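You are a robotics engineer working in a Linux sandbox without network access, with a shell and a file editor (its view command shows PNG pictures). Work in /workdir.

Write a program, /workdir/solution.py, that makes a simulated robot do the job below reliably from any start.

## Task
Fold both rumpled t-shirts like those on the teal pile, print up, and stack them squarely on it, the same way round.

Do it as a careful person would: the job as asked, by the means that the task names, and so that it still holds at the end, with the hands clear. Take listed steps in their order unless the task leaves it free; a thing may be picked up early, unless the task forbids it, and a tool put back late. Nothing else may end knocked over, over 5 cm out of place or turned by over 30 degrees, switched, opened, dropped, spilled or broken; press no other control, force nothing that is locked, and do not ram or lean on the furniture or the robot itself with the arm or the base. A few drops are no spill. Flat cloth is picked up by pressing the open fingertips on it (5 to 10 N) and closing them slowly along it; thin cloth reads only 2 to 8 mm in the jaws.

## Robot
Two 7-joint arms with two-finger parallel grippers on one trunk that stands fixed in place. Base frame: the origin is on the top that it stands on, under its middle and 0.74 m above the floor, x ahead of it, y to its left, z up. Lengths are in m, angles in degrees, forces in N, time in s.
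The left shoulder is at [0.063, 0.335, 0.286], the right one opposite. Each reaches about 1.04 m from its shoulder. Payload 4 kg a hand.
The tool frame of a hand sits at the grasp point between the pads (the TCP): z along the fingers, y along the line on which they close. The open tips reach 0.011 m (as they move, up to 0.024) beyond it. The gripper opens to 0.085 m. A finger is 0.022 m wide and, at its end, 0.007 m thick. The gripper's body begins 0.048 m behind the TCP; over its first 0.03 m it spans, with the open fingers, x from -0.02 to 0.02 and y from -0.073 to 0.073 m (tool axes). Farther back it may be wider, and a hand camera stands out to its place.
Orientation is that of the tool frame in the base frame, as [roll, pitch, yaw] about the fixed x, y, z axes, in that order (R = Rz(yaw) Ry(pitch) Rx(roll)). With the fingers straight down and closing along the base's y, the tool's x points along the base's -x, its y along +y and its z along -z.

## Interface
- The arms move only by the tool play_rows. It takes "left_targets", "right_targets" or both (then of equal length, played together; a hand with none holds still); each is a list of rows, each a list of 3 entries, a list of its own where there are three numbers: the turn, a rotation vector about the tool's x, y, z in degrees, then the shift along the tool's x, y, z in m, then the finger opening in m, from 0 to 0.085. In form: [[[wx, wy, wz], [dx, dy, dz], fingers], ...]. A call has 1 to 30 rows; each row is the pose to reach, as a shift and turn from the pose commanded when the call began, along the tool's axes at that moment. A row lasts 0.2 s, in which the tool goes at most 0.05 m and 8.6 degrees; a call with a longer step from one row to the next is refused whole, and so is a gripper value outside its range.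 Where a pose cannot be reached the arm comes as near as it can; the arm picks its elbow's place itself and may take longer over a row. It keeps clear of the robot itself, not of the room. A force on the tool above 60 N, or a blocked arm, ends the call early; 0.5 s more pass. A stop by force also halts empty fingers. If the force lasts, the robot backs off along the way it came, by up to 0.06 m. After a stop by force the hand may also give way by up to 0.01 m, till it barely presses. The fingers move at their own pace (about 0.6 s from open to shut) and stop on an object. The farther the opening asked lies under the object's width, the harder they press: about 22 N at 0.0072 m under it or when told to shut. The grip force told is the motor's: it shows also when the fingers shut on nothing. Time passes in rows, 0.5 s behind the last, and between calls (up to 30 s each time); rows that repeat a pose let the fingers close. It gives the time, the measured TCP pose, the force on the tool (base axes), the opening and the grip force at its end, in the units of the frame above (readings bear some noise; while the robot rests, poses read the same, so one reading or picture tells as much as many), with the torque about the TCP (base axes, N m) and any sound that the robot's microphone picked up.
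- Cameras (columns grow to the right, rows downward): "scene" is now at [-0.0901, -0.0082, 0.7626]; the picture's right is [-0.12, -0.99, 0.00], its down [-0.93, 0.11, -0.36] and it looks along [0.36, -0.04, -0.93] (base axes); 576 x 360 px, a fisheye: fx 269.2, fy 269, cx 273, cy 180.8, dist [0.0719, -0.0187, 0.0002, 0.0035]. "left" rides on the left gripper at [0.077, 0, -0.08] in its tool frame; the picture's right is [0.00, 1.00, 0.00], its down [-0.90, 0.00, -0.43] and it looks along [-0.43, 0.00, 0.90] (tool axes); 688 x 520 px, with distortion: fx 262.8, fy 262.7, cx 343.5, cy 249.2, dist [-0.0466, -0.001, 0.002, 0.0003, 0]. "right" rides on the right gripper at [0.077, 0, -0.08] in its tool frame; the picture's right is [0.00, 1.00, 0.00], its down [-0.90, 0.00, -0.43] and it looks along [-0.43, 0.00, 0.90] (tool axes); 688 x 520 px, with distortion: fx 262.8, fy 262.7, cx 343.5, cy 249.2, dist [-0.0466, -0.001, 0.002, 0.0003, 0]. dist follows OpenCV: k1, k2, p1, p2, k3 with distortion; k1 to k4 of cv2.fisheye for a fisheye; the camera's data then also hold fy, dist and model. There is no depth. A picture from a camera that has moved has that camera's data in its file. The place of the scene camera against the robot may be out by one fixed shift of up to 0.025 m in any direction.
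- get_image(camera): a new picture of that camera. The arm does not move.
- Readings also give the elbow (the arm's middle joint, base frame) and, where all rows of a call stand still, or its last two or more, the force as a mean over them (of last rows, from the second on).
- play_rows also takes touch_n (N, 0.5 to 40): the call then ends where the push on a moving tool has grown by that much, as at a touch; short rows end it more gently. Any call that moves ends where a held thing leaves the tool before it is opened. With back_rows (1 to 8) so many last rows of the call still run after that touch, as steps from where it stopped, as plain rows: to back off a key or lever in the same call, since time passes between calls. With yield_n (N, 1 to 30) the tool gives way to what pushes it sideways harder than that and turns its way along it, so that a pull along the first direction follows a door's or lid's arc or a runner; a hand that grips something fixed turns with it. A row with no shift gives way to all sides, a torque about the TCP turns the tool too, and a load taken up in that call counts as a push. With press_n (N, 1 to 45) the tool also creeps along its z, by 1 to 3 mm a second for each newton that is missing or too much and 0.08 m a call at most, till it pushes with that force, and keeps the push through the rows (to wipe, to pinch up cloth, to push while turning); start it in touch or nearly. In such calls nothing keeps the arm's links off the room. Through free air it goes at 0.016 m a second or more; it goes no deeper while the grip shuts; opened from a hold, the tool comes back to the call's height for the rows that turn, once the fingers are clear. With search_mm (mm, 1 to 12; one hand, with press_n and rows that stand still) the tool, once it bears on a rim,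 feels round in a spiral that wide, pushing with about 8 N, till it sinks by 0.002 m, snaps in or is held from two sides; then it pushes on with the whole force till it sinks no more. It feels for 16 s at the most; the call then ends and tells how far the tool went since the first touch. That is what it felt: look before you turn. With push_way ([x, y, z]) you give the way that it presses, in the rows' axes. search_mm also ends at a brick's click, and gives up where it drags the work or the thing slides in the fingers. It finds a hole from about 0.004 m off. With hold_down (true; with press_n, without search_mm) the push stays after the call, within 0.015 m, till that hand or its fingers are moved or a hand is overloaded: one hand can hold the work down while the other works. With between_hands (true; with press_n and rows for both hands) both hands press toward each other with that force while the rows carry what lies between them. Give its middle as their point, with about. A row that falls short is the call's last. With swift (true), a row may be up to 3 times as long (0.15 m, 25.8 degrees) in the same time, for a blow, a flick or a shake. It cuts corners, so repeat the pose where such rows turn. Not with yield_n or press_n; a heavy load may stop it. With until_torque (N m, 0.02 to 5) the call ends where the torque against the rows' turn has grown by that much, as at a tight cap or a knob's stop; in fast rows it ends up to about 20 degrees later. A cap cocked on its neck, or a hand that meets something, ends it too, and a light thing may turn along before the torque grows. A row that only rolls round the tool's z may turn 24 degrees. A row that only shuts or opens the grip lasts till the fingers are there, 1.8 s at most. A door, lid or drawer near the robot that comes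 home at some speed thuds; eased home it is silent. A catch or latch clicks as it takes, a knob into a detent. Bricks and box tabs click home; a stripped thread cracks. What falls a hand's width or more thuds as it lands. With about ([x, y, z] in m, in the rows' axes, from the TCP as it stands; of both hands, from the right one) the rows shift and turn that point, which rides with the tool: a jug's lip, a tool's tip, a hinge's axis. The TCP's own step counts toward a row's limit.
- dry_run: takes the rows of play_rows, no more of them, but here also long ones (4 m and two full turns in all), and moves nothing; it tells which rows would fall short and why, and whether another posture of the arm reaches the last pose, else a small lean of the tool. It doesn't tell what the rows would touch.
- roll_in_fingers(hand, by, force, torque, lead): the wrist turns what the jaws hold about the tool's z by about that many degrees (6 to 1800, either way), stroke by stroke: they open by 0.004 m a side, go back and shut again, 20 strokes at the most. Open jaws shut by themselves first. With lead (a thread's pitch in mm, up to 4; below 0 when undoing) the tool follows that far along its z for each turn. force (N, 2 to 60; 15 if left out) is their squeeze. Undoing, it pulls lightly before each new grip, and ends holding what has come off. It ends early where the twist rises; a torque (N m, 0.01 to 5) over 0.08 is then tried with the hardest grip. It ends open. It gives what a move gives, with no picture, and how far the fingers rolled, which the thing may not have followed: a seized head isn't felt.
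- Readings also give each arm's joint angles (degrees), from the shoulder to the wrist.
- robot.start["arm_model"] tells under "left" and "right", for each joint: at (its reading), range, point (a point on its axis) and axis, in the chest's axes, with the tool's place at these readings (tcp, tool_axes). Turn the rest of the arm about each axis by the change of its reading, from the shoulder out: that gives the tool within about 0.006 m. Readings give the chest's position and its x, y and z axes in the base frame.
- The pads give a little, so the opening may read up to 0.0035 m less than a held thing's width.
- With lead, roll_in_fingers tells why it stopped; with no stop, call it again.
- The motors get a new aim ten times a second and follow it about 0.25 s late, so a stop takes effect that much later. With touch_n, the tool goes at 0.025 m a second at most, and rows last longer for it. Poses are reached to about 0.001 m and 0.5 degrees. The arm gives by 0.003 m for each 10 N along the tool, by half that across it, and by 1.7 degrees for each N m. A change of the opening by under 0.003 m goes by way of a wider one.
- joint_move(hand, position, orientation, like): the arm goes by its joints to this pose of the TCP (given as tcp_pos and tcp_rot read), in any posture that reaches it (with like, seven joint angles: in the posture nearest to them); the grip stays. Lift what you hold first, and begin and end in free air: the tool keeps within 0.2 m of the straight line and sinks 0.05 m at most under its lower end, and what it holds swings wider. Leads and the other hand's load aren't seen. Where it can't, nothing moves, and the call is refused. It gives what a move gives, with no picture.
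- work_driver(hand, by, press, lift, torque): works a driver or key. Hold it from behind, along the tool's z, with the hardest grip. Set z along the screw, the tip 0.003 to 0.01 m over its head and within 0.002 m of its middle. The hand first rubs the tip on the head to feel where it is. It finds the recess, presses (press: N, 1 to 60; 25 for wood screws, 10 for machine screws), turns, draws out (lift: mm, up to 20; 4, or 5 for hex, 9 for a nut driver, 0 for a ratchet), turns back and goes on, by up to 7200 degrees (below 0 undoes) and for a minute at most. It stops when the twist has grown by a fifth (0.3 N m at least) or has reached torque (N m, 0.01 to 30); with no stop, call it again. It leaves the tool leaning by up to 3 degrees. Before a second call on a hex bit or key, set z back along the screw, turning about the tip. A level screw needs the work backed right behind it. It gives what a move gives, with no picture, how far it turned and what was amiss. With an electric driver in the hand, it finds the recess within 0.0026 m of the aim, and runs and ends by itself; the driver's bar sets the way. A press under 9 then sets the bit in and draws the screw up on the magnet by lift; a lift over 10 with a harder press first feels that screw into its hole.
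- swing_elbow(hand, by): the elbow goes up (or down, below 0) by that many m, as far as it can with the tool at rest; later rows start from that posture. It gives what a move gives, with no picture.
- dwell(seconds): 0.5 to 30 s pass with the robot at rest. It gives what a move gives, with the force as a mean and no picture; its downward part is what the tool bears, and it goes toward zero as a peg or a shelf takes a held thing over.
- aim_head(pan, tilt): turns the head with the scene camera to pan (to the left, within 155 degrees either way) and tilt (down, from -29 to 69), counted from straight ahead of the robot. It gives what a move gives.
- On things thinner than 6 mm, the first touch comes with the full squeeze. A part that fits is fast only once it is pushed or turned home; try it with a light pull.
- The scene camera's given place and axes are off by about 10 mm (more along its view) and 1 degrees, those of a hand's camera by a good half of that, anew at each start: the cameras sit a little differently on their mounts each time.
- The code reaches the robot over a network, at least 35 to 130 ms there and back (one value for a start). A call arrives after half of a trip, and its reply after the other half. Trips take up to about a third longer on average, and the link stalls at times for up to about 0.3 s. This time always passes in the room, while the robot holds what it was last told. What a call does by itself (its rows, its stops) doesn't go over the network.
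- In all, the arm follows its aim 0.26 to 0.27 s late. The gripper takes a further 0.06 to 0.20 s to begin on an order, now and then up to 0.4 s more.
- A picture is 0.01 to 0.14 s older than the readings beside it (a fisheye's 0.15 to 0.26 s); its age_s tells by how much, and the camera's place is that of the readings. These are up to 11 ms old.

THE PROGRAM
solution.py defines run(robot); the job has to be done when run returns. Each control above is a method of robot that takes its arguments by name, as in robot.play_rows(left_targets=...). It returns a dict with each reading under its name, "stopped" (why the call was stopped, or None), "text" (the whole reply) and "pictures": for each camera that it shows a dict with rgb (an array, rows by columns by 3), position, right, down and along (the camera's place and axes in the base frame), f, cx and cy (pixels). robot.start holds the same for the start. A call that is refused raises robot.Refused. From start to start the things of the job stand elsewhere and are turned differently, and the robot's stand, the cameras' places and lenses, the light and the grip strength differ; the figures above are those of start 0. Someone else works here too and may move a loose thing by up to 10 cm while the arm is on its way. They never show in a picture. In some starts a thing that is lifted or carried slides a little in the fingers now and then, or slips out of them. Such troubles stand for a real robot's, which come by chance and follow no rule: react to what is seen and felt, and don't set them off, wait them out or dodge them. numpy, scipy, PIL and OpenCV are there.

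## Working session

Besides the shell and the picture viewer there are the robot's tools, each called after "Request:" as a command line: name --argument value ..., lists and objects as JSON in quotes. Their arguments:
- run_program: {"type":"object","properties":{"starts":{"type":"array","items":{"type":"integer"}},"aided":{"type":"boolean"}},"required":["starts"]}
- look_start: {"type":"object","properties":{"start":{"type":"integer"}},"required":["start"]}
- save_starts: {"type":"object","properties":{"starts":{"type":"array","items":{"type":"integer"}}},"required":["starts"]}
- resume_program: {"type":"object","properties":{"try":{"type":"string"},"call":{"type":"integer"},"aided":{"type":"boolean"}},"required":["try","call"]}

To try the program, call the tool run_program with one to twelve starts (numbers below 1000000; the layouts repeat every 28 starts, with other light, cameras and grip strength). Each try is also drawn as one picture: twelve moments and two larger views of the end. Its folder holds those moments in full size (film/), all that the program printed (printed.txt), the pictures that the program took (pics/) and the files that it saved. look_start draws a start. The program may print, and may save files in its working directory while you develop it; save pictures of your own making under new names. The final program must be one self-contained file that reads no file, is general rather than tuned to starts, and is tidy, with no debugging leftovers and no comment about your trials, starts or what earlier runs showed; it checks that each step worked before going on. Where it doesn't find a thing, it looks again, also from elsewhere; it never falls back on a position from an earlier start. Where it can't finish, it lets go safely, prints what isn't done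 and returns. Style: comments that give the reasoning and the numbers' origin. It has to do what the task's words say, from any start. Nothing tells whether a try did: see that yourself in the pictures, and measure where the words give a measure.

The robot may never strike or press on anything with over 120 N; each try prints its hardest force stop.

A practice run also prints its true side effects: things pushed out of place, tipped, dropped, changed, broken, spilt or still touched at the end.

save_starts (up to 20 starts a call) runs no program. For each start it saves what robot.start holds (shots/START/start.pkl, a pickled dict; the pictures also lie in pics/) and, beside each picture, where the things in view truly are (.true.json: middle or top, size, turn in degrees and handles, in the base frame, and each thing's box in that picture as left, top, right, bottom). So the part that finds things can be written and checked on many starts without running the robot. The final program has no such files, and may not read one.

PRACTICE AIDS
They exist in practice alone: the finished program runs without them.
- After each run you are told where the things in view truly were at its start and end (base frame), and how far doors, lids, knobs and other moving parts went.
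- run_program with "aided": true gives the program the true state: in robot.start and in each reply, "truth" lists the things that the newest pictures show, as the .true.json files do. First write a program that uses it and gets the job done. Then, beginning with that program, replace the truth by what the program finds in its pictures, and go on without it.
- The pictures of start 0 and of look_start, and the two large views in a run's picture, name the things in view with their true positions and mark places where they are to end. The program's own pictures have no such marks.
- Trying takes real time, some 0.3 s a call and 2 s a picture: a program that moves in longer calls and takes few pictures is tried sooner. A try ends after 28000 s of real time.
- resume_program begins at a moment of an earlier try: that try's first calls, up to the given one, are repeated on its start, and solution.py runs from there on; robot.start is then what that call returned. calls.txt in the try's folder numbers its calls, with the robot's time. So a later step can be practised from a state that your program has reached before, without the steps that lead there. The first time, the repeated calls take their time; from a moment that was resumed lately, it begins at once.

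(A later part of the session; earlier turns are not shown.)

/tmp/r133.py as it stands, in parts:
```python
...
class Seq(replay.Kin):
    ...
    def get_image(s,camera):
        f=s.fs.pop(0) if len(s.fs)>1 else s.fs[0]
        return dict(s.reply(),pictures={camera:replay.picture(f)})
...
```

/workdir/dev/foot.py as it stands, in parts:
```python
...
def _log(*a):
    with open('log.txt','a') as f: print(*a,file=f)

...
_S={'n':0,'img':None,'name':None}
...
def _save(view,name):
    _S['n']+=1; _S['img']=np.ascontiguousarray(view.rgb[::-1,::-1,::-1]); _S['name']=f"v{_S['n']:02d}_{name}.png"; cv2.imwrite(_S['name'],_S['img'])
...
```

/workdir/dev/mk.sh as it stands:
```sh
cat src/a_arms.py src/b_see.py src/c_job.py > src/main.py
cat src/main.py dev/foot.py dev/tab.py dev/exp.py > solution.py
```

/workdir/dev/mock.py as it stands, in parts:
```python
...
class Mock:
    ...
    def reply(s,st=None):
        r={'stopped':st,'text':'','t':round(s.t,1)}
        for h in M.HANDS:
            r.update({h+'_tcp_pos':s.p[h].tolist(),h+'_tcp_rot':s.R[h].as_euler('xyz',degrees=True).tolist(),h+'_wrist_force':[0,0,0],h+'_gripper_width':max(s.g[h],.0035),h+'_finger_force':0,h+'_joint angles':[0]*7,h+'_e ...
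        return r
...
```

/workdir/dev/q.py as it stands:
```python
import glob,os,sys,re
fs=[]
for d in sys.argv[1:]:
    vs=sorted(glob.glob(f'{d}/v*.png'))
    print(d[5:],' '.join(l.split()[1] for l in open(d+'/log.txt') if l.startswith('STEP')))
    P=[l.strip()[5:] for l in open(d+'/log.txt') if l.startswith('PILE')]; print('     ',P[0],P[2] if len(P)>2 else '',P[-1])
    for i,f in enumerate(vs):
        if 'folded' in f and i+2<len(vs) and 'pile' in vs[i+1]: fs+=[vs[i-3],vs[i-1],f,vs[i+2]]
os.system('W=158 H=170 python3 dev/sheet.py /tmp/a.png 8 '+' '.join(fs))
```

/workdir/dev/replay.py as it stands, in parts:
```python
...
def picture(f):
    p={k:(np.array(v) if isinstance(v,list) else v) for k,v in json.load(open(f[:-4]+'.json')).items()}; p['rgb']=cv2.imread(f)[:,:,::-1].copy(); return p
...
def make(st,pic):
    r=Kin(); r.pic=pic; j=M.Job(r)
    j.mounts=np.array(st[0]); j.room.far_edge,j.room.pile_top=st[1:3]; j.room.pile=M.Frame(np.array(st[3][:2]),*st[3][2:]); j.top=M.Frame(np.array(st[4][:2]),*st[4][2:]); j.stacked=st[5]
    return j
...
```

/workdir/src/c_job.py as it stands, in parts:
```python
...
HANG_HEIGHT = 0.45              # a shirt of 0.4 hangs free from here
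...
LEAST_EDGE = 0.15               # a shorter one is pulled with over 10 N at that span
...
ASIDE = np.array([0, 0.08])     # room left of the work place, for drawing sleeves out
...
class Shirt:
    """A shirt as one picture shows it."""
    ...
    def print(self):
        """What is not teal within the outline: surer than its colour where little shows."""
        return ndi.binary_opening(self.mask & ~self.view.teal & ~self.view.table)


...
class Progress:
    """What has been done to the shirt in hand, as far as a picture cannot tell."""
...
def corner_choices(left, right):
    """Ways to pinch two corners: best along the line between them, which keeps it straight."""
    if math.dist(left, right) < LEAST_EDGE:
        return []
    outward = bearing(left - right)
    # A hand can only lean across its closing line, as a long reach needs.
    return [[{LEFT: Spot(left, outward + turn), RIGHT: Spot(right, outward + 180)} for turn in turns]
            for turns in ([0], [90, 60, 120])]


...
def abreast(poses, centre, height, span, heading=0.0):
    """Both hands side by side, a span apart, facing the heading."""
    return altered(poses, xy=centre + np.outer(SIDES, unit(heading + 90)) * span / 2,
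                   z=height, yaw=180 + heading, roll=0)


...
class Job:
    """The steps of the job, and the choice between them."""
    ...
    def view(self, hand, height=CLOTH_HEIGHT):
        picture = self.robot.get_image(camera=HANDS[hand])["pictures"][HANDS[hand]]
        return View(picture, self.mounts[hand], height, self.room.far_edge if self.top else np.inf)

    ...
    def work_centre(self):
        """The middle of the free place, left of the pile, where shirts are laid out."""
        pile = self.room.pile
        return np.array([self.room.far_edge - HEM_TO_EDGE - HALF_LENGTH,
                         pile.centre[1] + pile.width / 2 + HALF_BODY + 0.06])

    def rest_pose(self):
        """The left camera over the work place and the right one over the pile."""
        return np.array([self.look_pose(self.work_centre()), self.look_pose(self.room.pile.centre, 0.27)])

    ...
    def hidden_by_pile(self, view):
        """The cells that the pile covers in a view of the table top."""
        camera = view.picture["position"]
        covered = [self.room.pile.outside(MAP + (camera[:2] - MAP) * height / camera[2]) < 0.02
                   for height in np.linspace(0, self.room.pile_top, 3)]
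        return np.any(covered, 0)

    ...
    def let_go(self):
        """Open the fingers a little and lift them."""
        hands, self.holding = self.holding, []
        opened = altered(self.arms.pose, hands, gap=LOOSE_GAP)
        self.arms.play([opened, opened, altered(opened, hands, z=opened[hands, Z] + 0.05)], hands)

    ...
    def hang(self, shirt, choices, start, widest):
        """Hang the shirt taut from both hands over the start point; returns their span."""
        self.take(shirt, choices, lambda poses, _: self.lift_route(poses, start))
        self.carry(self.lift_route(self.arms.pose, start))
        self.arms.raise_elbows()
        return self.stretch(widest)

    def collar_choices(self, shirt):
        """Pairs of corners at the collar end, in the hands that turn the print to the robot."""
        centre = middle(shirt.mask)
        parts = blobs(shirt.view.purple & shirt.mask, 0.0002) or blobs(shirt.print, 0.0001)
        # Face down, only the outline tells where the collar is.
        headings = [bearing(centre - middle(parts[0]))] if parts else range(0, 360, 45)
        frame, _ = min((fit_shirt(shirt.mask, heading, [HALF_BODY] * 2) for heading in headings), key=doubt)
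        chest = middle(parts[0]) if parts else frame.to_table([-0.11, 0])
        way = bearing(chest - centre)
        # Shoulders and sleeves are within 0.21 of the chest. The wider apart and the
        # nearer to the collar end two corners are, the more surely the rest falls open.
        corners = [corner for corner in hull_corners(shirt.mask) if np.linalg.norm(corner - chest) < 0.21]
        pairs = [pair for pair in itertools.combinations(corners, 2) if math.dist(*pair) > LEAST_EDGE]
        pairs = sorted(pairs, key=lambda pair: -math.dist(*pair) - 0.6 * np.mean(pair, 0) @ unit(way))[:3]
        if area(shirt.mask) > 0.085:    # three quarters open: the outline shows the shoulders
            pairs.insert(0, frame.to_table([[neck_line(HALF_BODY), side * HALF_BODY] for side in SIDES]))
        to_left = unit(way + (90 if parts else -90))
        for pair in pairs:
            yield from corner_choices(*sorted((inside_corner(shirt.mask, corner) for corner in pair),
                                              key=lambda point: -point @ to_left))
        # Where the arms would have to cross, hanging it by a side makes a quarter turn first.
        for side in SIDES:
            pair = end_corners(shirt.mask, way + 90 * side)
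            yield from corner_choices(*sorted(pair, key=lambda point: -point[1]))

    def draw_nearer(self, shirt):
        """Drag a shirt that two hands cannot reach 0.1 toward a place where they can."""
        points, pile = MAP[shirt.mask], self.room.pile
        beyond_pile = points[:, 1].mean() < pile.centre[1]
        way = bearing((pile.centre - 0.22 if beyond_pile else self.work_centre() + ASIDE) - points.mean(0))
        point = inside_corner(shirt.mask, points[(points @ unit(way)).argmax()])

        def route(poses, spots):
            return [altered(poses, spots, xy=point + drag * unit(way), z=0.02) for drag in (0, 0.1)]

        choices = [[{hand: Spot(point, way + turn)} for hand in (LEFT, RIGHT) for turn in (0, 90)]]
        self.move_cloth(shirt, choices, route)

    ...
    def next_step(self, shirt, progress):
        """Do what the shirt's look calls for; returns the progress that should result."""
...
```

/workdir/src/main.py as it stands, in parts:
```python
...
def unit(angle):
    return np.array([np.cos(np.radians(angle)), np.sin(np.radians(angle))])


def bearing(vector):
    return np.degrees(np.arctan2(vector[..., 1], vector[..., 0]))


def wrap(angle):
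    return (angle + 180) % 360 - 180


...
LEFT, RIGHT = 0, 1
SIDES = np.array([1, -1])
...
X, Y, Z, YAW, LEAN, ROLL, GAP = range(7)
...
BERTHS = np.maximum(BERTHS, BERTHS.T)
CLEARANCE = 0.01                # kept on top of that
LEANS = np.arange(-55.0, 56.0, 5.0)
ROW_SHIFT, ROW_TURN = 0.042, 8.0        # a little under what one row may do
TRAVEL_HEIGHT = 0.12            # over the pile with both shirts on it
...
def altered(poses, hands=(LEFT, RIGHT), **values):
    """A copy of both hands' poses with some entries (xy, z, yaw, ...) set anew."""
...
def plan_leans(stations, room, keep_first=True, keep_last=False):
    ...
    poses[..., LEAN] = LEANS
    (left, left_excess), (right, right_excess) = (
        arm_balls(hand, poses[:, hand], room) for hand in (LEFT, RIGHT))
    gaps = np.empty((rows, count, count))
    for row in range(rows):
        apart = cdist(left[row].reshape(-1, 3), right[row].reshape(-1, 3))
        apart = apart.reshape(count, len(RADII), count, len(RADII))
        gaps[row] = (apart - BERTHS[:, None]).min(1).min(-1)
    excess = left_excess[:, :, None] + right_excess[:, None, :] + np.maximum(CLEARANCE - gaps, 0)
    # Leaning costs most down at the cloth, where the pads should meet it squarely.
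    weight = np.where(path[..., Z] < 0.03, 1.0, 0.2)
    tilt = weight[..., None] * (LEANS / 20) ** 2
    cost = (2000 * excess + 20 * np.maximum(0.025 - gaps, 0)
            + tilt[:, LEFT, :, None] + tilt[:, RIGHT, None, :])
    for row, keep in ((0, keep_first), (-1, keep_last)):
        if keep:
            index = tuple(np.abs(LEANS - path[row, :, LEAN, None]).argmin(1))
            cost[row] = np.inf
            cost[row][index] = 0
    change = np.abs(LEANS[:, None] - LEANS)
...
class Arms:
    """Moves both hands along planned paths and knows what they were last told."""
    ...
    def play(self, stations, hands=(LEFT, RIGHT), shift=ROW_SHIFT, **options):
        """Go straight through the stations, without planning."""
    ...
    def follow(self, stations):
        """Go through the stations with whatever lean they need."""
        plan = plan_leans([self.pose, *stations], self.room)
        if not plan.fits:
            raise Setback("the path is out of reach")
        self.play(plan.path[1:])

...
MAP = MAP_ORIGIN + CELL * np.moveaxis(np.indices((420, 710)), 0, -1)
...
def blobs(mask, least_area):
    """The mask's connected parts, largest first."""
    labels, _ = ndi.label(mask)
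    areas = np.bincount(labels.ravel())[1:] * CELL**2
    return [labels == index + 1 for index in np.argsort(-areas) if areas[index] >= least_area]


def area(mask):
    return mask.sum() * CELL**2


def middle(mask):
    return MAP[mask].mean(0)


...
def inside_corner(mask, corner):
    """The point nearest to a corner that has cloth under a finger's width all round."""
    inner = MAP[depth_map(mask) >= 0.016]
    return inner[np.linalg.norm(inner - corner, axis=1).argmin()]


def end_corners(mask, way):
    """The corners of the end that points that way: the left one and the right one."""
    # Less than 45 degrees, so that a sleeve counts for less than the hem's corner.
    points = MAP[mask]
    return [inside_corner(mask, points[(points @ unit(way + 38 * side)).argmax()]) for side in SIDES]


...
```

View /tmp/b.png

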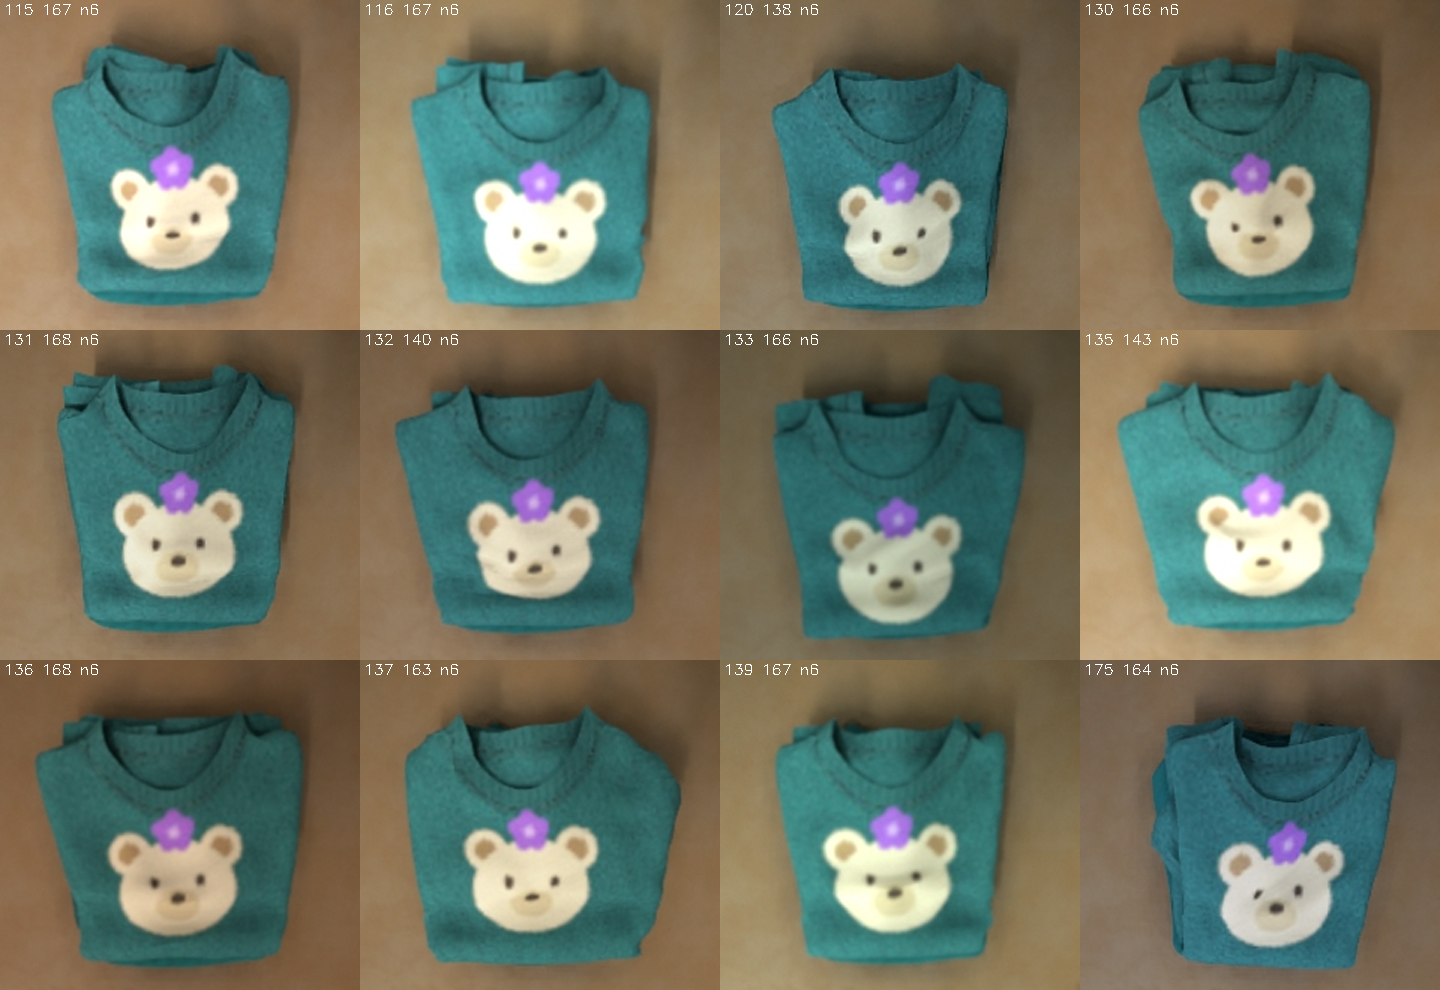

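```bash
cd /workdir; python3 - <<'E'
def sub(f,a,b):
    s=open(f).read(); assert s.count(a)==1,(f,a); open(f,'w').write(s.replace(a,b))
sub('src/a_arms.py','''CLEARANCE = 0.01                # kept on top of that
''','''CLEARANCE = 0.01                # kept on top of that
TIPS_APART = 0.08               # the balls leave the fingertips bare; folding needs 0.1
''')
sub('src/a_arms.py','''np.maximum(CLEARANCE - gaps, 0)
''','''np.maximum(CLEARANCE - gaps, 0)
    tips_apart = np.linalg.norm(path[:, LEFT, :YAW] - path[:, RIGHT, :YAW], axis=1)
    excess += np.maximum(TIPS_APART - tips_apart, 0)[:, None, None]
''')
sub('src/c_job.py','''    if math.dist(left, right) < LEAST_EDGE:
        return []
    outward = bearing(left - right)
''','''    outward = bearing(left - right)
    # Hands that cross by more would pass within half their span on the way up.
    if math.dist(left, right) < LEAST_EDGE or abs(wrap(outward - 90)) > 120:
        return []
''')
sub('src/c_job.py','''        for side in SIDES:
            pair = end_corners(shirt.mask, way + 90 * side)
''','''        # Failing that, the end toward the robot at least makes it fall anew.
        for end in (way + 90, way - 90, 180):
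            pair = end_corners(shirt.mask, end)
''')
sub('src/c_job.py','''        """Drag a shirt that two hands cannot reach 0.1 toward a place where they can."""
        points, pile = MAP[shirt.mask], self.room.pile
        beyond_pile = points[:, 1].mean() < pile.centre[1]
        way = bearing((pile.centre - 0.22 if beyond_pile else self.work_centre() + ASIDE) - points.mean(0))
        point = inside_corner(shirt.mask, points[(points @ unit(way)).argmax()])

        def route(poses, spots):
            return [altered(poses, spots, xy=point + drag * unit(way), z=0.02) for drag in (0, 0.1)]
''','''        """Drag a shirt that two hands cannot take 0.1 toward a place that both reach.

        One that lies there already is too small a heap. It would slide as a whole, so it
        is lifted and laid down over 0.3, a good span for two hands.
        """
        points, centre, pile = MAP[shirt.mask], middle(shirt.mask), self.room.pile
        place = pile.centre - 0.22 if centre[1] < pile.centre[1] else self.work_centre() + ASIDE
        way = bearing(place - centre)
        point = inside_corner(shirt.mask, points[(points @ unit(way)).argmax()])
        if math.dist(centre, place) > 0.1:
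            stations = [(point, 0.02), (point + 0.1 * unit(way), 0.02)]
        else:
            start, end = place - [0, 0.17], place + [0, 0.13]
            stations = [(point, 0.2), (start, HANG_HEIGHT), (start, 0.33), (end, 0.02)]

        def route(poses, spots):
            return [altered(poses, spots, xy=xy, z=height) for xy, height in stations]
''')
E
cat src/a_arms.py src/b_see.py src/c_job.py > src/main.py
cat > /tmp/r133b.py <<'E'
import sys,glob,re,numpy as np,cv2
sys.path[:0]=['dev','src']
import replay, main as M
np.set_printoptions(precision=3,suppress=True,linewidth=200)
st=[[[0.00071, 0.00212, 0.00115, 0.00545, 0.01008, -0.00216], [-0.00245, 0.00044, 0.00371, -0.00058, 0.00358, 0.00327]], 0.63, 0.064, [0.4412, -0.1984, 0.4082, 0.1887, 0.1705], [0.4412, -0.1984, 0.4082, 0.1887, 0.1705], 1]
for n in (190,201,209,218,226,235,250,269,283,292,307,321,335):
    j=replay.make(st,replay.picture(f'runs/035_start133/pics/{n}_left.png')); j.arms.play([j.rest_pose()])
    v=j.view(0); sh=M.Shirt(v,M.blobs(v.cloth&~j.hidden_by_pile(v),M.SHIRT_AREA)[0])
    j.check_unmoved=lambda *a:None; out=[]
    pi=j.pinch; j.pinch=lambda d,h:(out.append(np.round(d[h][:,[0,1,3,4]],2).tolist()),pi(d,h))
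    lg=j.let_go; j.let_go=lambda:(out.append(np.round(j.arms.pose[j.holding][:,:3],2).tolist()),lg())
    print(n,round(M.area(sh.mask),3),M.middle(sh.mask),j.next_step(sh,M.Progress()).stage,out)
E
python3 /tmp/r133b.py; sed -n 1,200p dev/mock.py | tail -30; nproc
```

```text
190 0.049 [0.295 0.094] open [[[0.43, 0.01, 96.95, 0.0], [0.18, -0.02, 276.95, 0.0]], [[0.19, 0.23, 0.02], [0.19, -0.03, 0.02]]]
201 0.024 [0.323 0.056] rumpled [[[0.34, 0.12, 150.83, 0.0]], [[0.39, 0.21, 0.02]]]
209 0.025 [0.364 0.137] rumpled [[[0.38, 0.21, 145.21, 0.0]], [[0.38, 0.3, 0.02]]]
218 0.027 [0.394 0.214] rumpled [[[0.38, 0.13, 169.33, 0.0]], [[0.38, 0.3, 0.02]]]
226 0.026 [0.378 0.097] rumpled [[[0.4, 0.18, 174.16, 0.0]], [[0.38, 0.3, 0.02]]]
235 0.027 [0.381 0.193] open [[[0.41, 0.28, 132.84, 5.0], [0.3, 0.17, 132.84, -5.0]], [[0.19, 0.2, 0.02], [0.19, -0.01, 0.02]]]
250 0.051 [0.287 0.116] open [[[0.19, 0.24, 228.95, -35.0], [0.42, 0.04, 228.95, 0.0]], [[0.19, 0.26, 0.02], [0.19, -0.06, 0.02]]]
269 0.029 [0.198 0.111] open [[[0.18, 0.27, 180.0, -25.0], [0.18, -0.08, 180.0, 0.0]], [[0.19, 0.27, 0.02], [0.19, -0.08, 0.02]]]
283 0.032 [0.524 0.112] open [[[0.5, 0.25, 161.76, 0.0], [0.44, 0.08, 161.76, 0.0]], [[0.19, 0.2, 0.02], [0.19, -0.01, 0.02]]]
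292 0.032 [0.475 0.177] open [[[0.4, 0.3, 183.81, 0.0], [0.42, 0.12, 183.81, 0.0]], [[0.19, 0.2, 0.02], [0.19, -0.01, 0.02]]]
307 0.049 [0.28  0.081] open [[[0.19, 0.22, 223.72, -35.0], [0.41, -0.01, 223.72, 0.0]], [[0.19, 0.26, 0.02], [0.19, -0.07, 0.02]]]
321 0.086 [0.406 0.114] open [[[0.47, 0.23, 215.27, 0.0], [0.58, 0.06, 215.27, 20.0]], [[0.19, 0.2, 0.02], [0.19, -0.01, 0.02]]]
335 0.066 [0.297 0.135] open [[[0.44, 0.07, 109.54, 0.0], [0.2, -0.01, 109.54, 0.0]], [[0.19, 0.23, 0.02], [0.19, -0.04, 0.02]]]
        pic['rgb']=im.clip(0,255).astype('u1'); s.t+=.1
        return dict(s.reply(),pictures={camera:pic})
def trial(i,S,verbose=False):
    r=Mock(i,S); out=[]; st={'k':'A'}
    J=type('J',(M.Job,),{})
    def next_step(s,shirt,pr):
        t0=time.process_time(); t1=r.t; st['side']=0
        new=M.Job.next_step(s,shirt,pr); k=st['k']; w=s.work_centre(); name=new.stage
        if name=='stacked': del r.things[k]; st['k']='B'; r.things['pile']=r.things['pile'][:4]+(s.room.pile_top-.005,)
        elif name=='folded': r.things[k]=('pile',r.things['pile'][1],0,w+[.1,0],0.01)
        elif new.sides_in: name='side'; r.things[k]=('strip' if r.things[k][0]=='one side' else 'one side',np.array([.356,.109]),0,w,.005)
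        elif name=='drawn': name=f"air{st['side']}"; r.things[k]=('full' if st['side']<0 else 'half',np.array([.356,.109]),0,w+[0,.08*(st['side']>0)],.005)
        elif name=='rumpled': pass
        else: r.things[k]=(name,np.array([.356,.109]),0,w+([-.02,0] if name=='open' else 0),.005)
        out.append(f'{name}:{r.t-t1:.0f}s/{time.process_time()-t0:.1f}'); return new
    def draw_side(s,sh,f,side,hung): st['side']=side; M.Job.draw_side(s,sh,f,side,hung or bool(os.environ.get('HUNG')))
    J.draw_side=draw_side
    def pinch(s,down,hands):
        if verbose: print('   ',np.round(down[hands][:,[0,1,3,4,5]],3).tolist())
        M.Job.pinch(s,down,hands)
    J.next_step=next_step; J.pinch=pinch
    j=J(r)
    try:
        j.survey(); out.append(f'survey {r.t:.0f}s e={np.round(1000*(j.room.pile.centre-r.pile),1)} top={j.room.pile_top:.3f} edge={j.room.far_edge:.3f} {j.top.length:.3f}x{j.top.width:.3f} h={j.top.heading:.1f}')
        j.do_shirt(); j.check_top(); j.do_shirt(); j.check_top()
    except (M.Stuck,M.Setback) as e: out.append('FAIL '+str(e))
    print(i,f't={r.t:.0f}',*out,flush=True)
if __name__=='__main__':
    S=load()
    for i in eval(sys.argv[1]): trial(i,S,len(sys.argv)>2)
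2
```

```bash
cd /workdir; ls runs | tail -3; cmp solution.py /tmp/src_035/main.py && echo "solution.py == run 035 version"; diff /tmp/src_035/main.py src/main.py; sed -n 80,120p dev/foot.py
```

```text
035_start137
035_start139
035_start175
solution.py == run 035 version
81a82
> TIPS_APART = 0.08               # the balls leave the fingertips bare; folding needs 0.1
188a190,191
>     tips_apart = np.linalg.norm(path[:, LEFT, :YAW] - path[:, RIGHT, :YAW], axis=1)
>     excess += np.maximum(TIPS_APART - tips_apart, 0)[:, None, None]
672,673d674
<     if math.dist(left, right) < LEAST_EDGE:
<         return []
674a676,678
>     # Hands that cross by more would pass within half their span on the way up.
>     if math.dist(left, right) < LEAST_EDGE or abs(wrap(outward - 90)) > 120:
>         return []
1081,1082c1085,1087
<         for side in SIDES:
<             pair = end_corners(shirt.mask, way + 90 * side)
---
>         # Failing that, the end toward the robot at least makes it fall anew.
>         for end in (way + 90, way - 90, 180):
>             pair = end_corners(shirt.mask, end)
1086,1089c1091,1098
<         """Drag a shirt that two hands cannot reach 0.1 toward a place where they can."""
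<         points, pile = MAP[shirt.mask], self.room.pile
<         beyond_pile = points[:, 1].mean() < pile.centre[1]
<         way = bearing((pile.centre - 0.22 if beyond_pile else self.work_centre() + ASIDE) - points.mean(0))
---
>         """Drag a shirt that two hands cannot take 0.1 toward a place that both reach.
> 
>         One that lies there already is too small a heap. It would slide as a whole, so it
>         is lifted and laid down over 0.3, a good span for two hands.
>         """
>         points, centre, pile = MAP[shirt.mask], middle(shirt.mask), self.room.pile
>         place = pile.centre - 0.22 if centre[1] < pile.centre[1] else self.work_centre() + ASIDE
>         way = bearing(place - centre)
1090a1100,1104
>         if math.dist(centre, place) > 0.1:
>             stations = [(point, 0.02), (point + 0.1 * unit(way), 0.02)]
>         else:
>             start, end = place - [0, 0.17], place + [0, 0.13]
>             stations = [(point, 0.2), (start, HANG_HEIGHT), (start, 0.33), (end, 0.02)]
1093c1107
<             return [altered(poses, spots, xy=point + drag * unit(way), z=0.02) for drag in (0, 0.1)]
---
>             return [altered(poses, spots, xy=xy, z=height) for xy, height in stations]
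    def print(*a,**k):
        if 'file' in k: return real(*a,**k)
        _log('PRINT',*a); real(*a)
    setup(robot)
    try: _run(_Spy(robot))
    except _Done: pass
    except Exception: _log(traceback.format_exc()); raise
```

```bash
cd /workdir; (OMP_NUM_THREADS=1 timeout 560 python3 dev/mock.py "range(0,14)" > /tmp/m1.txt 2>&1 &  OMP_NUM_THREADS=1 timeout 560 python3 dev/mock.py "range(14,28)" > /tmp/m2.txt 2>&1; wait); cat /tmp/m1.txt /tmp/m2.txt | sed -E 's/survey.*h=\S+//; s/:[0-9]+s\/[0-9.]+//g'
```

```text
0 t=325  open flat air1 air-1 side side folded stacked open flat air1 air-1 side side folded stacked
1 t=323  open flat air1 air-1 side side folded stacked open flat air1 air-1 side side folded stacked
2 t=324  open flat air1 air-1 side side folded stacked open flat air1 air-1 side side folded stacked
3 t=322  open flat air1 air-1 side side folded stacked open flat air1 air-1 side side folded stacked
4 t=320  open flat air1 air-1 side side folded stacked open flat air1 air-1 side side folded stacked
5 t=321  open flat air1 air-1 side side folded stacked open flat air1 air-1 side side folded stacked
6 t=325  open flat air1 air-1 side side folded stacked open flat air1 air-1 side side folded stacked
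7 t=321  open flat air1 air-1 side side folded stacked open flat air1 air-1 side side folded stacked
8 t=321  open flat air1 air-1 side side folded stacked open flat air1 air-1 side side folded stacked
9 t=324  open flat air1 air-1 side side folded stacked open flat air1 air-1 side side folded stacked
10 t=329  open flat air1 air-1 side side folded stacked open flat air1 air-1 side side folded stacked
11 t=322  open flat air1 air-1 side side folded stacked open flat air1 air-1 side side folded stacked
12 t=325  open flat air1 air-1 side side folded stacked open flat air1 air-1 side side folded stacked
13 t=324  open flat air1 air-1 side side folded stacked open flat air1 air-1 side side folded stacked
14 t=323  open flat air1 air-1 side side folded stacked open flat air1 air-1 side side folded stacked
15 t=325  open flat air1 air-1 side side folded stacked open flat air1 air-1 side side folded stacked
16 t=323  open flat air1 air-1 side side folded stacked open flat air1 air-1 side side folded stacked
17 t=323  open flat air1 air-1 side side folded stacked open flat air1 air-1 side side folded stacked
18 t=326  open flat air1 air-1 side side folded stacked open flat air1 air-1 side side folded stacked
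19 t=323  open flat air1 air-1 side side folded stacked open flat air1 air-1 side side folded stacked
20 t=322  open flat air1 air-1 side side folded stacked open flat air1 air-1 side side folded stacked
21 t=324  open flat air1 air-1 side side folded stacked open flat air1 air-1 side side folded stacked
22 t=322  open flat air1 air-1 side side folded stacked open flat air1 air-1 side side folded stacked
23 t=322  open flat air1 air-1 side side folded stacked open flat air1 air-1 side side folded stacked
24 t=330  open flat air1 air-1 side side folded stacked open flat air1 air-1 side side folded stacked
25 t=325  open flat air1 air-1 side side folded stacked open flat air1 air-1 side side folded stacked
26 t=320  open flat air1 air-1 side side folded stacked open flat air1 air-1 side side folded stacked
27 t=323  open flat air1 air-1 side side folded stacked open flat air1 air-1 side side folded stacked
```

```bash
cd /workdir; cp dev/exp.py dev/exp_finger.py; cat > dev/exp.py <<'E'
DEV={'steps':22}
_play=Arms.play
def _p(s,*a,**k):
    try: return _play(s,*a,**k)
    except Setback as e:
        _log('AT SETBACK',s.reply['text']); _S['n']+=1
        for c in ('scene','left','right'): cv2.imwrite(f"s{_S['n']:02d}_{c}.jpg",s.robot.get_image(camera=c)['pictures'][c]['rgb'][:,:,::-1])
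        raise
Arms.play=_p
def setup(robot):
    if robot.start['t']>1:
        DEV['state']=[[[0.00071, 0.00212, 0.00115, 0.00545, 0.01008, -0.00216], [-0.00245, 0.00044, 0.00371, -0.00058, 0.00358, 0.00327]], 0.63, 0.064, [0.4412, -0.1984, 0.4082, 0.1887, 0.1705], [0.4412, -0.1984, 0.4082, 0.1887, 0.1705], 1]
        DEV['stop']=(1,'flats'); return
    # stand-in: the first shirt is let down into a small heap, to practise opening one
    DEV['stop']=(0,'flats'); DEV['shirts']=1; K={'done':False}; ns=Job.next_step
    def next_step(s,shirt,progress):
        if K['done']: return ns(s,shirt,progress)
        K['done']=True; _save(shirt.view,'start'); w=s.work_centre()
        s.hang(shirt,s.collar_choices(shirt),w+[0,0.04],0.36)
        s.arms.follow([abreast(s.arms.pose,w+[0,0.0],HANG_HEIGHT+0.03,0.18)])
        o=altered(s.arms.pose,[RIGHT],gap=0.04); s.arms.play([o,o,o,altered(o,[RIGHT],xy=[0.4,-0.2])],[RIGHT]); s.holding=[LEFT]
        s.arms.follow([altered(s.arms.pose,[LEFT],xy=w+[0,0.06]),altered(s.arms.pose,[LEFT],xy=w+[0,0.06],z=0.06)]); s.let_go()
        return Progress()
    Job.next_step=next_step
E
sh dev/mk.sh; python3 -c "import solution"
```

```text
(no output)
```

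Request:
resume_program --try "035_start133" --call 157

```text
start 133: the program ran to its end; ended at 538 s after 113 calls; force stops 0; side effects: none; picture: runs/036_start133/film.png
truly, at the start (base frame, m): teal t-shirt middle [0.243, 0.21, 0.009]; teal t-shirt middle [0.161, -0.544, 0.009]; folded teal t-shirt middle [0.443, -0.196, 0.03], turned -89.0 degrees; folded teal t-shirt middle [0.45, -0.202, 0.01], turned -91.0 degrees
truly, at the end (base frame, m): teal t-shirt middle [0.44, -0.196, 0.054]; teal t-shirt middle [0.381, 0.094, 0.006]; folded teal t-shirt middle [0.443, -0.196, 0.03], turned -89.0 degrees; folded teal t-shirt middle [0.45, -0.202, 0.01], turned -91.0 degrees
```

```bash
cd /workdir; grep -E '^(STEP|PINCH|PRINT|SPAN|AT SET)' runs/036_start133/log.txt | cut -c1-150 | sed 's/STATE.*//'; SKIP=0 python3 dev/sheet.py /tmp/a.png 6 runs/036_start133
```

```text
STEP rumpled v01_rumpled.png call=1 t=0 area=0.049 print=0.0002 
PINCH rumpled [[0.428, 0.014, 96.953, 0.0, 0.0], [0.182, -0.016, 276.953, 0.0, 0.0]] w [3.9, 5.2]
SPAN 0.258
STEP open v02_open.png call=14 t=344.6 area=0.075 print=0.0050 
PINCH open [[0.398, 0.252, 200.505, 0.0, 0.0], [0.49, 0.006, 200.505, 0.0, 0.0]] w [4.2, 5.5]
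SPAN 0.255
STEP flat v03_flat.png call=27 t=371.8 area=0.103 print=0.0075 
PINCH flat [[0.496, -0.048, 260.218, 0.0, 0.0], [0.264, -0.008, 260.218, 0.0, 0.0]] w [4.4, 3.6]
SPAN 0.207
STEP open v04_open.png call=41 t=400.2 area=0.069 print=0.0000 
PINCH open [[0.46, 0.232, 178.282, 0.0, 0.0], [0.454, 0.032, 178.282, 0.0, 0.0]] w [5.1, 6.4]
SPAN 0.182
STEP flat v05_flat.png call=55 t=429.4 area=0.098 print=0.0000 
PINCH flat [[0.282, 0.214, 274.389, 5.0, 0.0], [0.558, 0.18, 94.389, 0.0, 0.0]] w [6.7, 6.8]
STEP drawn1 v06_drawn1.png call=68 t=457.4 area=0.108 print=0.0000 
PINCH drawn1 [[0.29, -0.008, 177.049, 0.0, 0.0], [0.554, 0.056, 177.049, 10.0, 0.0]] w [3.7, 5.2]
STEP drawn2 v07_drawn2.png call=79 t=476.3 area=0.108 print=0.0000 
PINCH drawn2 [[0.272, 0.236, 181.161, -5.0, 0.0], [0.55, 0.19, 181.161, 5.0, 0.0]] w [5.7, 4.7]
STEP drawn3 v08_drawn3.png call=90 t=497.2 area=0.110 print=0.0000 
PINCH drawn3 [[0.296, -0.028, 180.32, 0.0, 0.0], [0.558, 0.052, 180.32, 10.0, 0.0]] w [4.0, 4.7]
STEP drawn4 v09_drawn4.png call=102 t=518.4 area=0.109 print=0.0000 
PINCH drawn4 [[0.29, -0.116, 180.212, 0.0, 0.0], [0.56, -0.037, 180.212, 10.0, 0.0]] w [3.6, 5.8]
STEP flats v10_flats.png call=113 t=538.0 area=0.082 print=0.0000 
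```

View /tmp/a.png

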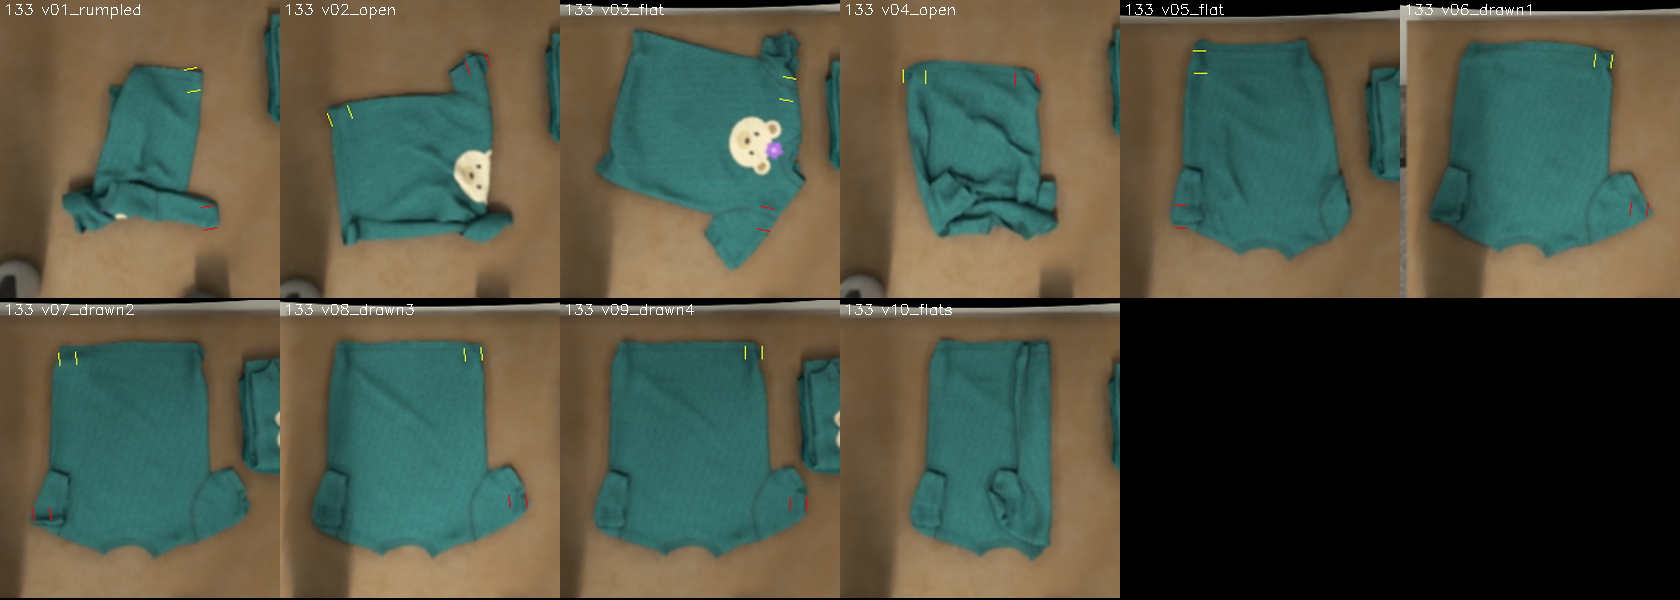

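Request:
run_program --starts '[0,11,19,23]'

```text
start 0: the program ran to its end; ended at 409 s after 208 calls; force stops 0; side effects: none; picture: runs/037_start0/film.png
truly, at the start (base frame, m): teal t-shirt middle [0.218, 0.154, 0.009]; teal t-shirt middle [0.155, -0.59, 0.009]; folded teal t-shirt middle [0.443, -0.196, 0.03], turned -89.0 degrees; folded teal t-shirt middle [0.45, -0.202, 0.01], turned -91.0 degrees
truly, at the end (base frame, m): teal t-shirt middle [0.389, 0.1, 0.006]; teal t-shirt middle [0.155, -0.59, 0.009]; folded teal t-shirt middle [0.443, -0.196, 0.03], turned -89.0 degrees; folded teal t-shirt middle [0.45, -0.202, 0.01], turned -91.0 degrees

start 11: the program ran to its end; ended at 262 s after 148 calls; force stops 0; side effects: none; picture: runs/037_start11/film.png
truly, at the start (base frame, m): teal t-shirt middle [0.244, 0.131, 0.009]; teal t-shirt middle [0.188, -0.581, 0.009]; folded teal t-shirt middle [0.443, -0.196, 0.03], turned -89.0 degrees; folded teal t-shirt middle [0.45, -0.202, 0.01], turned -91.0 degrees
truly, at the end (base frame, m): teal t-shirt middle [0.384, 0.093, 0.006]; teal t-shirt middle [0.188, -0.581, 0.009]; folded teal t-shirt middle [0.444, -0.198, 0.03], turned -88.0 degrees; folded teal t-shirt middle [0.451, -0.204, 0.01], turned -91.0 degrees

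start 19: the program ran to its end; ended at 429 s after 221 calls; force stops 0; side effects: none; picture: runs/037_start19/film.png
truly, at the start (base frame, m): teal t-shirt middle [0.193, 0.213, 0.009]; teal t-shirt middle [0.156, -0.511, 0.009]; folded teal t-shirt middle [0.443, -0.196, 0.03], turned -89.0 degrees; folded teal t-shirt middle [0.45, -0.202, 0.01], turned -91.0 degrees
truly, at the end (base frame, m): teal t-shirt middle [0.386, 0.102, 0.006]; teal t-shirt middle [0.156, -0.511, 0.009]; folded teal t-shirt middle [0.443, -0.196, 0.03], turned -89.0 degrees; folded teal t-shirt middle [0.45, -0.202, 0.01], turned -91.0 degrees

start 23: the program ran to its end; ended at 255 s after 140 calls; force stops 0; side effects: none; picture: runs/037_start23/film.png
truly, at the start (base frame, m): teal t-shirt middle [0.213, 0.174, 0.009]; teal t-shirt middle [0.219, -0.564, 0.009]; folded teal t-shirt middle [0.443, -0.196, 0.03], turned -89.0 degrees; folded teal t-shirt middle [0.45, -0.202, 0.01], turned -91.0 degrees
truly, at the end (base frame, m): teal t-shirt middle [0.385, 0.103, 0.006]; teal t-shirt middle [0.219, -0.564, 0.009]; folded teal t-shirt middle [0.443, -0.196, 0.03], turned -89.0 degrees; folded teal t-shirt middle [0.45, -0.202, 0.01], turned -91.0 degrees
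```

```bash
cd /workdir; for d in runs/037_start*; do echo "== $d"; cat $d/printed.txt; grep -E '^(STEP|PRINT|AT SET)' $d/log.txt | sed -E 's/ v[0-9]+_\S+//; s/ call=\S+//; s/print=.*//; s/STEP //' | tr '\n' ';' | cut -c1-900; echo; done; python3 dev/q.py runs/037_start* 2>&1 | cut -c1-400; SKIP=1 W=170 H=182 python3 dev/sheet.py /tmp/a.png 10 runs/037_start*
```

```text
== runs/037_start0
rumpled t=53.6 area=0.021 ;rumpled t=72.2 area=0.034 ;open t=97.9 area=0.044 ;flat t=126.8 area=0.080 ;open t=160.9 area=0.075 ;flat t=184.8 area=0.091 ;drawn1 t=212.3 area=0.110 ;flat1 t=239.1 area=0.099 ;open t=266.6 area=0.091 ;flat t=294.3 area=0.111 ;open t=320.7 area=0.110 ;flat t=348.7 area=0.112 ;drawn1 t=368.3 area=0.114 ;drawn2 t=387.6 area=0.116 ;flats t=409.1 area=0.087 ;

== runs/037_start11
rumpled t=49.5 area=0.024 ;rumpled t=67.0 area=0.041 ;open t=91.2 area=0.080 ;flat t=115.8 area=0.112 ;open t=144.1 area=0.109 ;flat t=168.6 area=0.108 ;drawn1 t=187.8 area=0.111 ;drawn2 t=206.6 area=0.112 ;drawn3 t=225.2 area=0.114 ;drawn4 t=243.2 area=0.112 ;flats t=261.7 area=0.083 ;

== runs/037_start19
rumpled t=60.3 area=0.019 ;rumpled t=78.7 area=0.036 ;rumpled t=98.6 area=0.039 ;open t=122.7 area=0.060 ;open t=151.4 area=0.032 ;rumpled t=165.9 area=0.036 ;open t=192.0 area=0.060 ;flat t=219.3 area=0.109 ;open t=247.4 area=0.100 ;flat t=276.3 area=0.108 ;open t=302.6 area=0.105 ;flat t=331.2 area=0.106 ;drawn1 t=352.7 area=0.107 ;drawn2 t=370.1 area=0.110 ;drawn3 t=389.2 area=0.114 ;drawn4 t=408.7 area=0.114 ;flats t=428.6 area=0.086 ;

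== runs/037_start23
rumpled t=54.5 area=0.019 ;rumpled t=73.1 area=0.036 ;open t=98.2 area=0.063 ;flat t=122.7 area=0.103 ;open t=148.3 area=0.107 ;open t=174.2 area=0.083 ;flat t=198.8 area=0.109 ;drawn1 t=216.1 area=0.113 ;drawn2 t=233.4 area=0.116 ;flats t=255.2 area=0.085 ;

Traceback (most recent call last):
  File "/workdir/dev/sheet.py", line 26, in <module>
    cv2.imwrite(out,np.vstack([np.hstack(ims[i:i+cols]) for i in range(0,len(ims),cols)]))
                    ~~~~~~~~~^^^^^^^^^^^^^^^^^^^^^^^^^^^^^^^^^^^^^^^^^^^^^^^^^^^^^^^^^^^^
ValueError: need at least one array to concatenate
037_start0 rumpled rumpled open flat open flat drawn1 flat1 open flat open flat drawn1 drawn2 flats
      [0.442, -0.197, 0.625, 0.185, 0.168]  [0.442, -0.197, 0.625, 0.185, 0.168]
037_start11 rumpled rumpled open flat open flat drawn1 drawn2 drawn3 drawn4 flats
      [0.44, -0.197, -0.039, 0.186, 0.168]  [0.44, -0.197, -0.039, 0.186, 0.168]
037_start19 rumpled rumpled rumpled open open rumpled open flat open flat open flat drawn1 drawn2 drawn3 drawn4 flats
      [0.442, -0.198, 1.671, 0.185, 0.168]  [0.442, -0.198, 1.671, 0.185, 0.168]
037_start23 rumpled rumpled open flat open open flat drawn1 drawn2 flats
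      [0.442, -0.196, 0.47, 0.183, 0.165]  [0.442, -0.196, 0.47, 0.183, 0.165]
```

View /tmp/a.png

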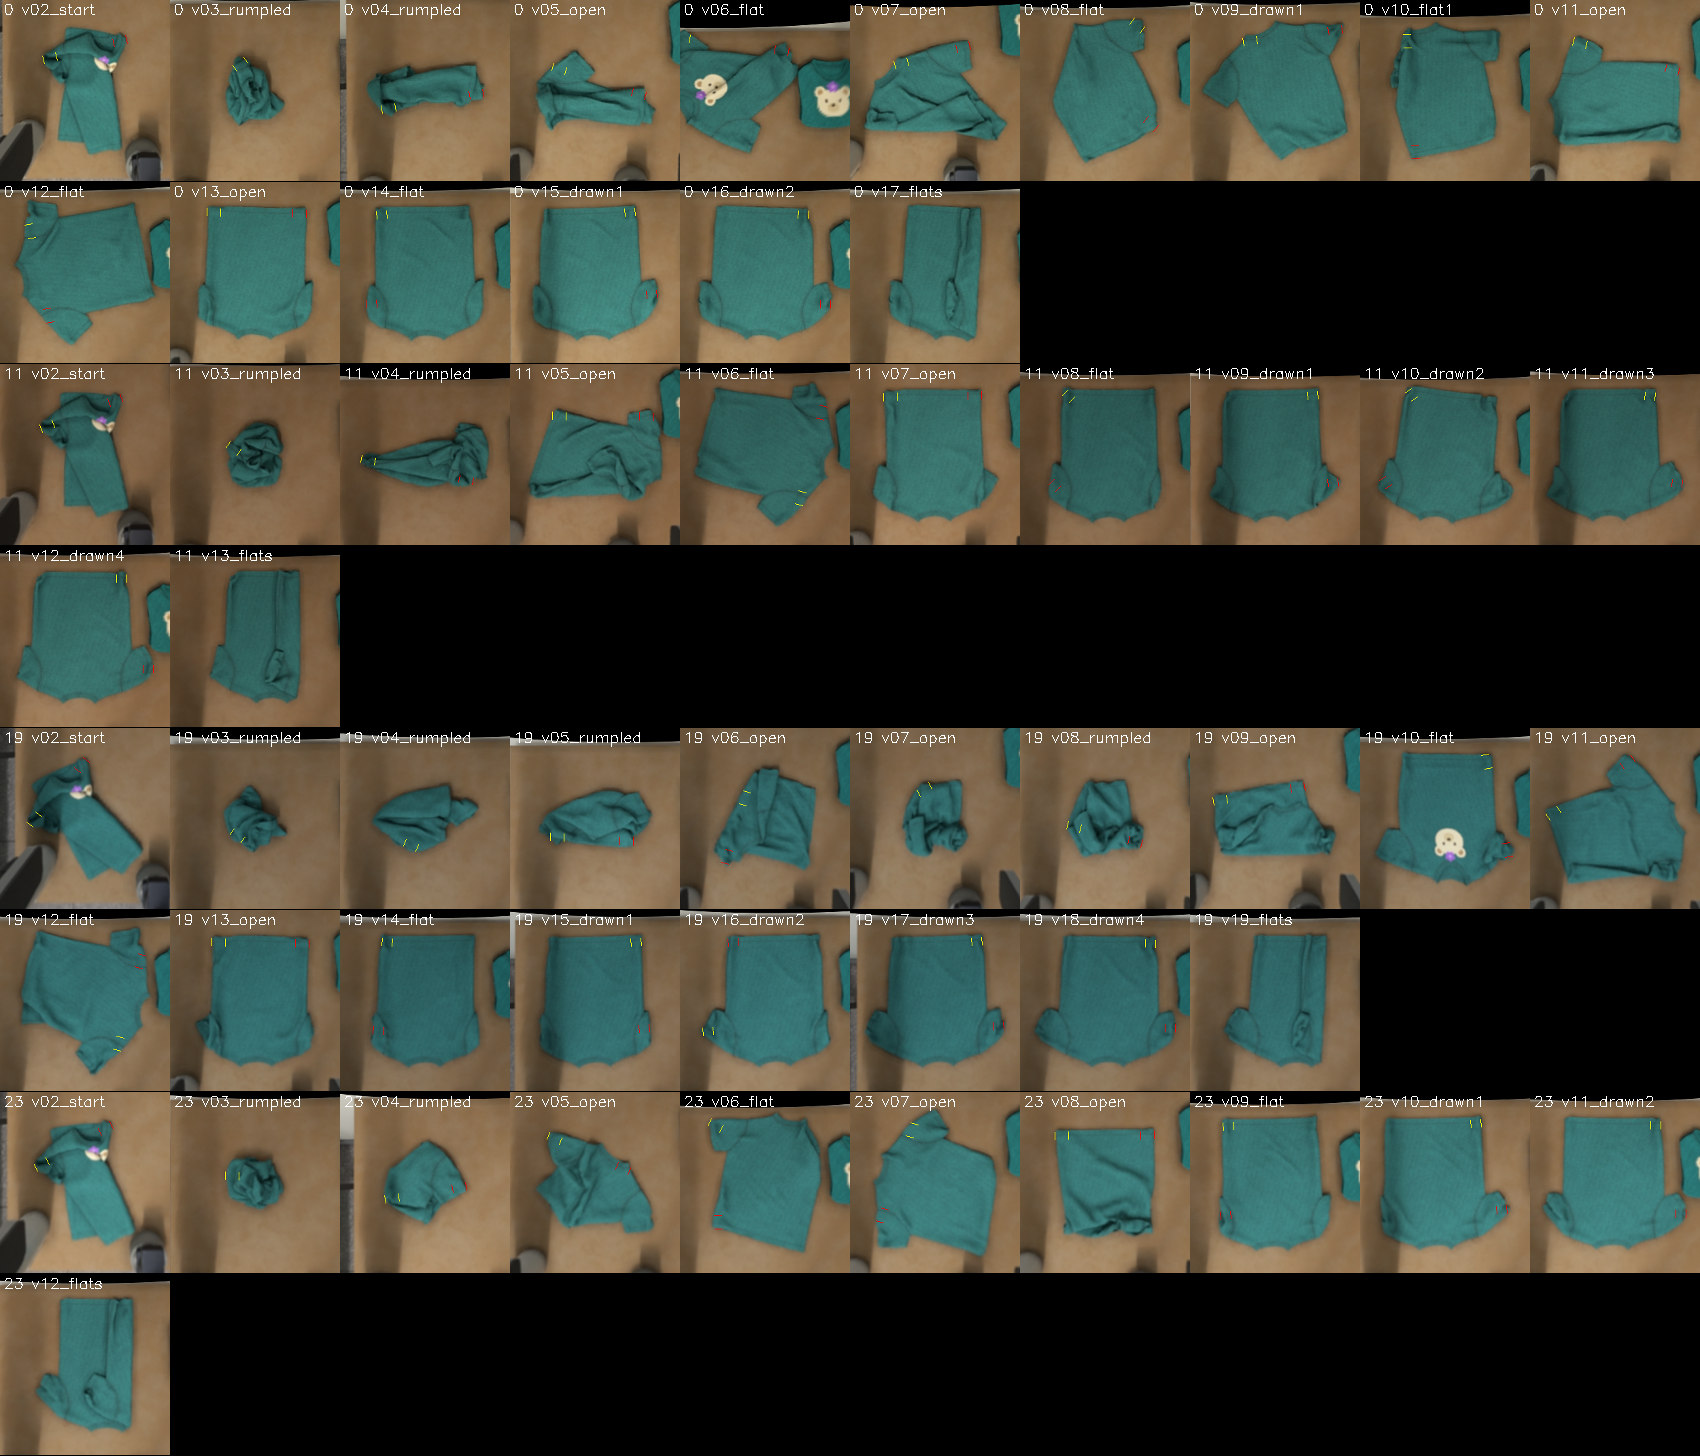

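```bash
cd /workdir; sh dev/mk.sh; cp src/main.py solution.py; rm -rf /tmp/src_038; cp -r src /tmp/src_038; python3 -c "import solution; print(solution.run)"; grep -nE 'open\(|imwrite|pickle|DEV|_log|truth|stand-in' solution.py; awk 'length>110' solution.py | wc -l; wc -l solution.py; ls runs | grep -E '_start(140|141|142|150|151|153|154|156|161|166|173|177)$'; md5sum solution.py
```

```text
<function run at 0x7f422b26f380>
1282:    def draw_open(self, shirt, frame, doubled, drawings):
1316:        if not progress.sides_in and self.draw_open(shirt, frame, doubled, progress.drawings):
0
1410 solution.py
a3532d4709cdc4bb4e5286d3abc44256  solution.py
```

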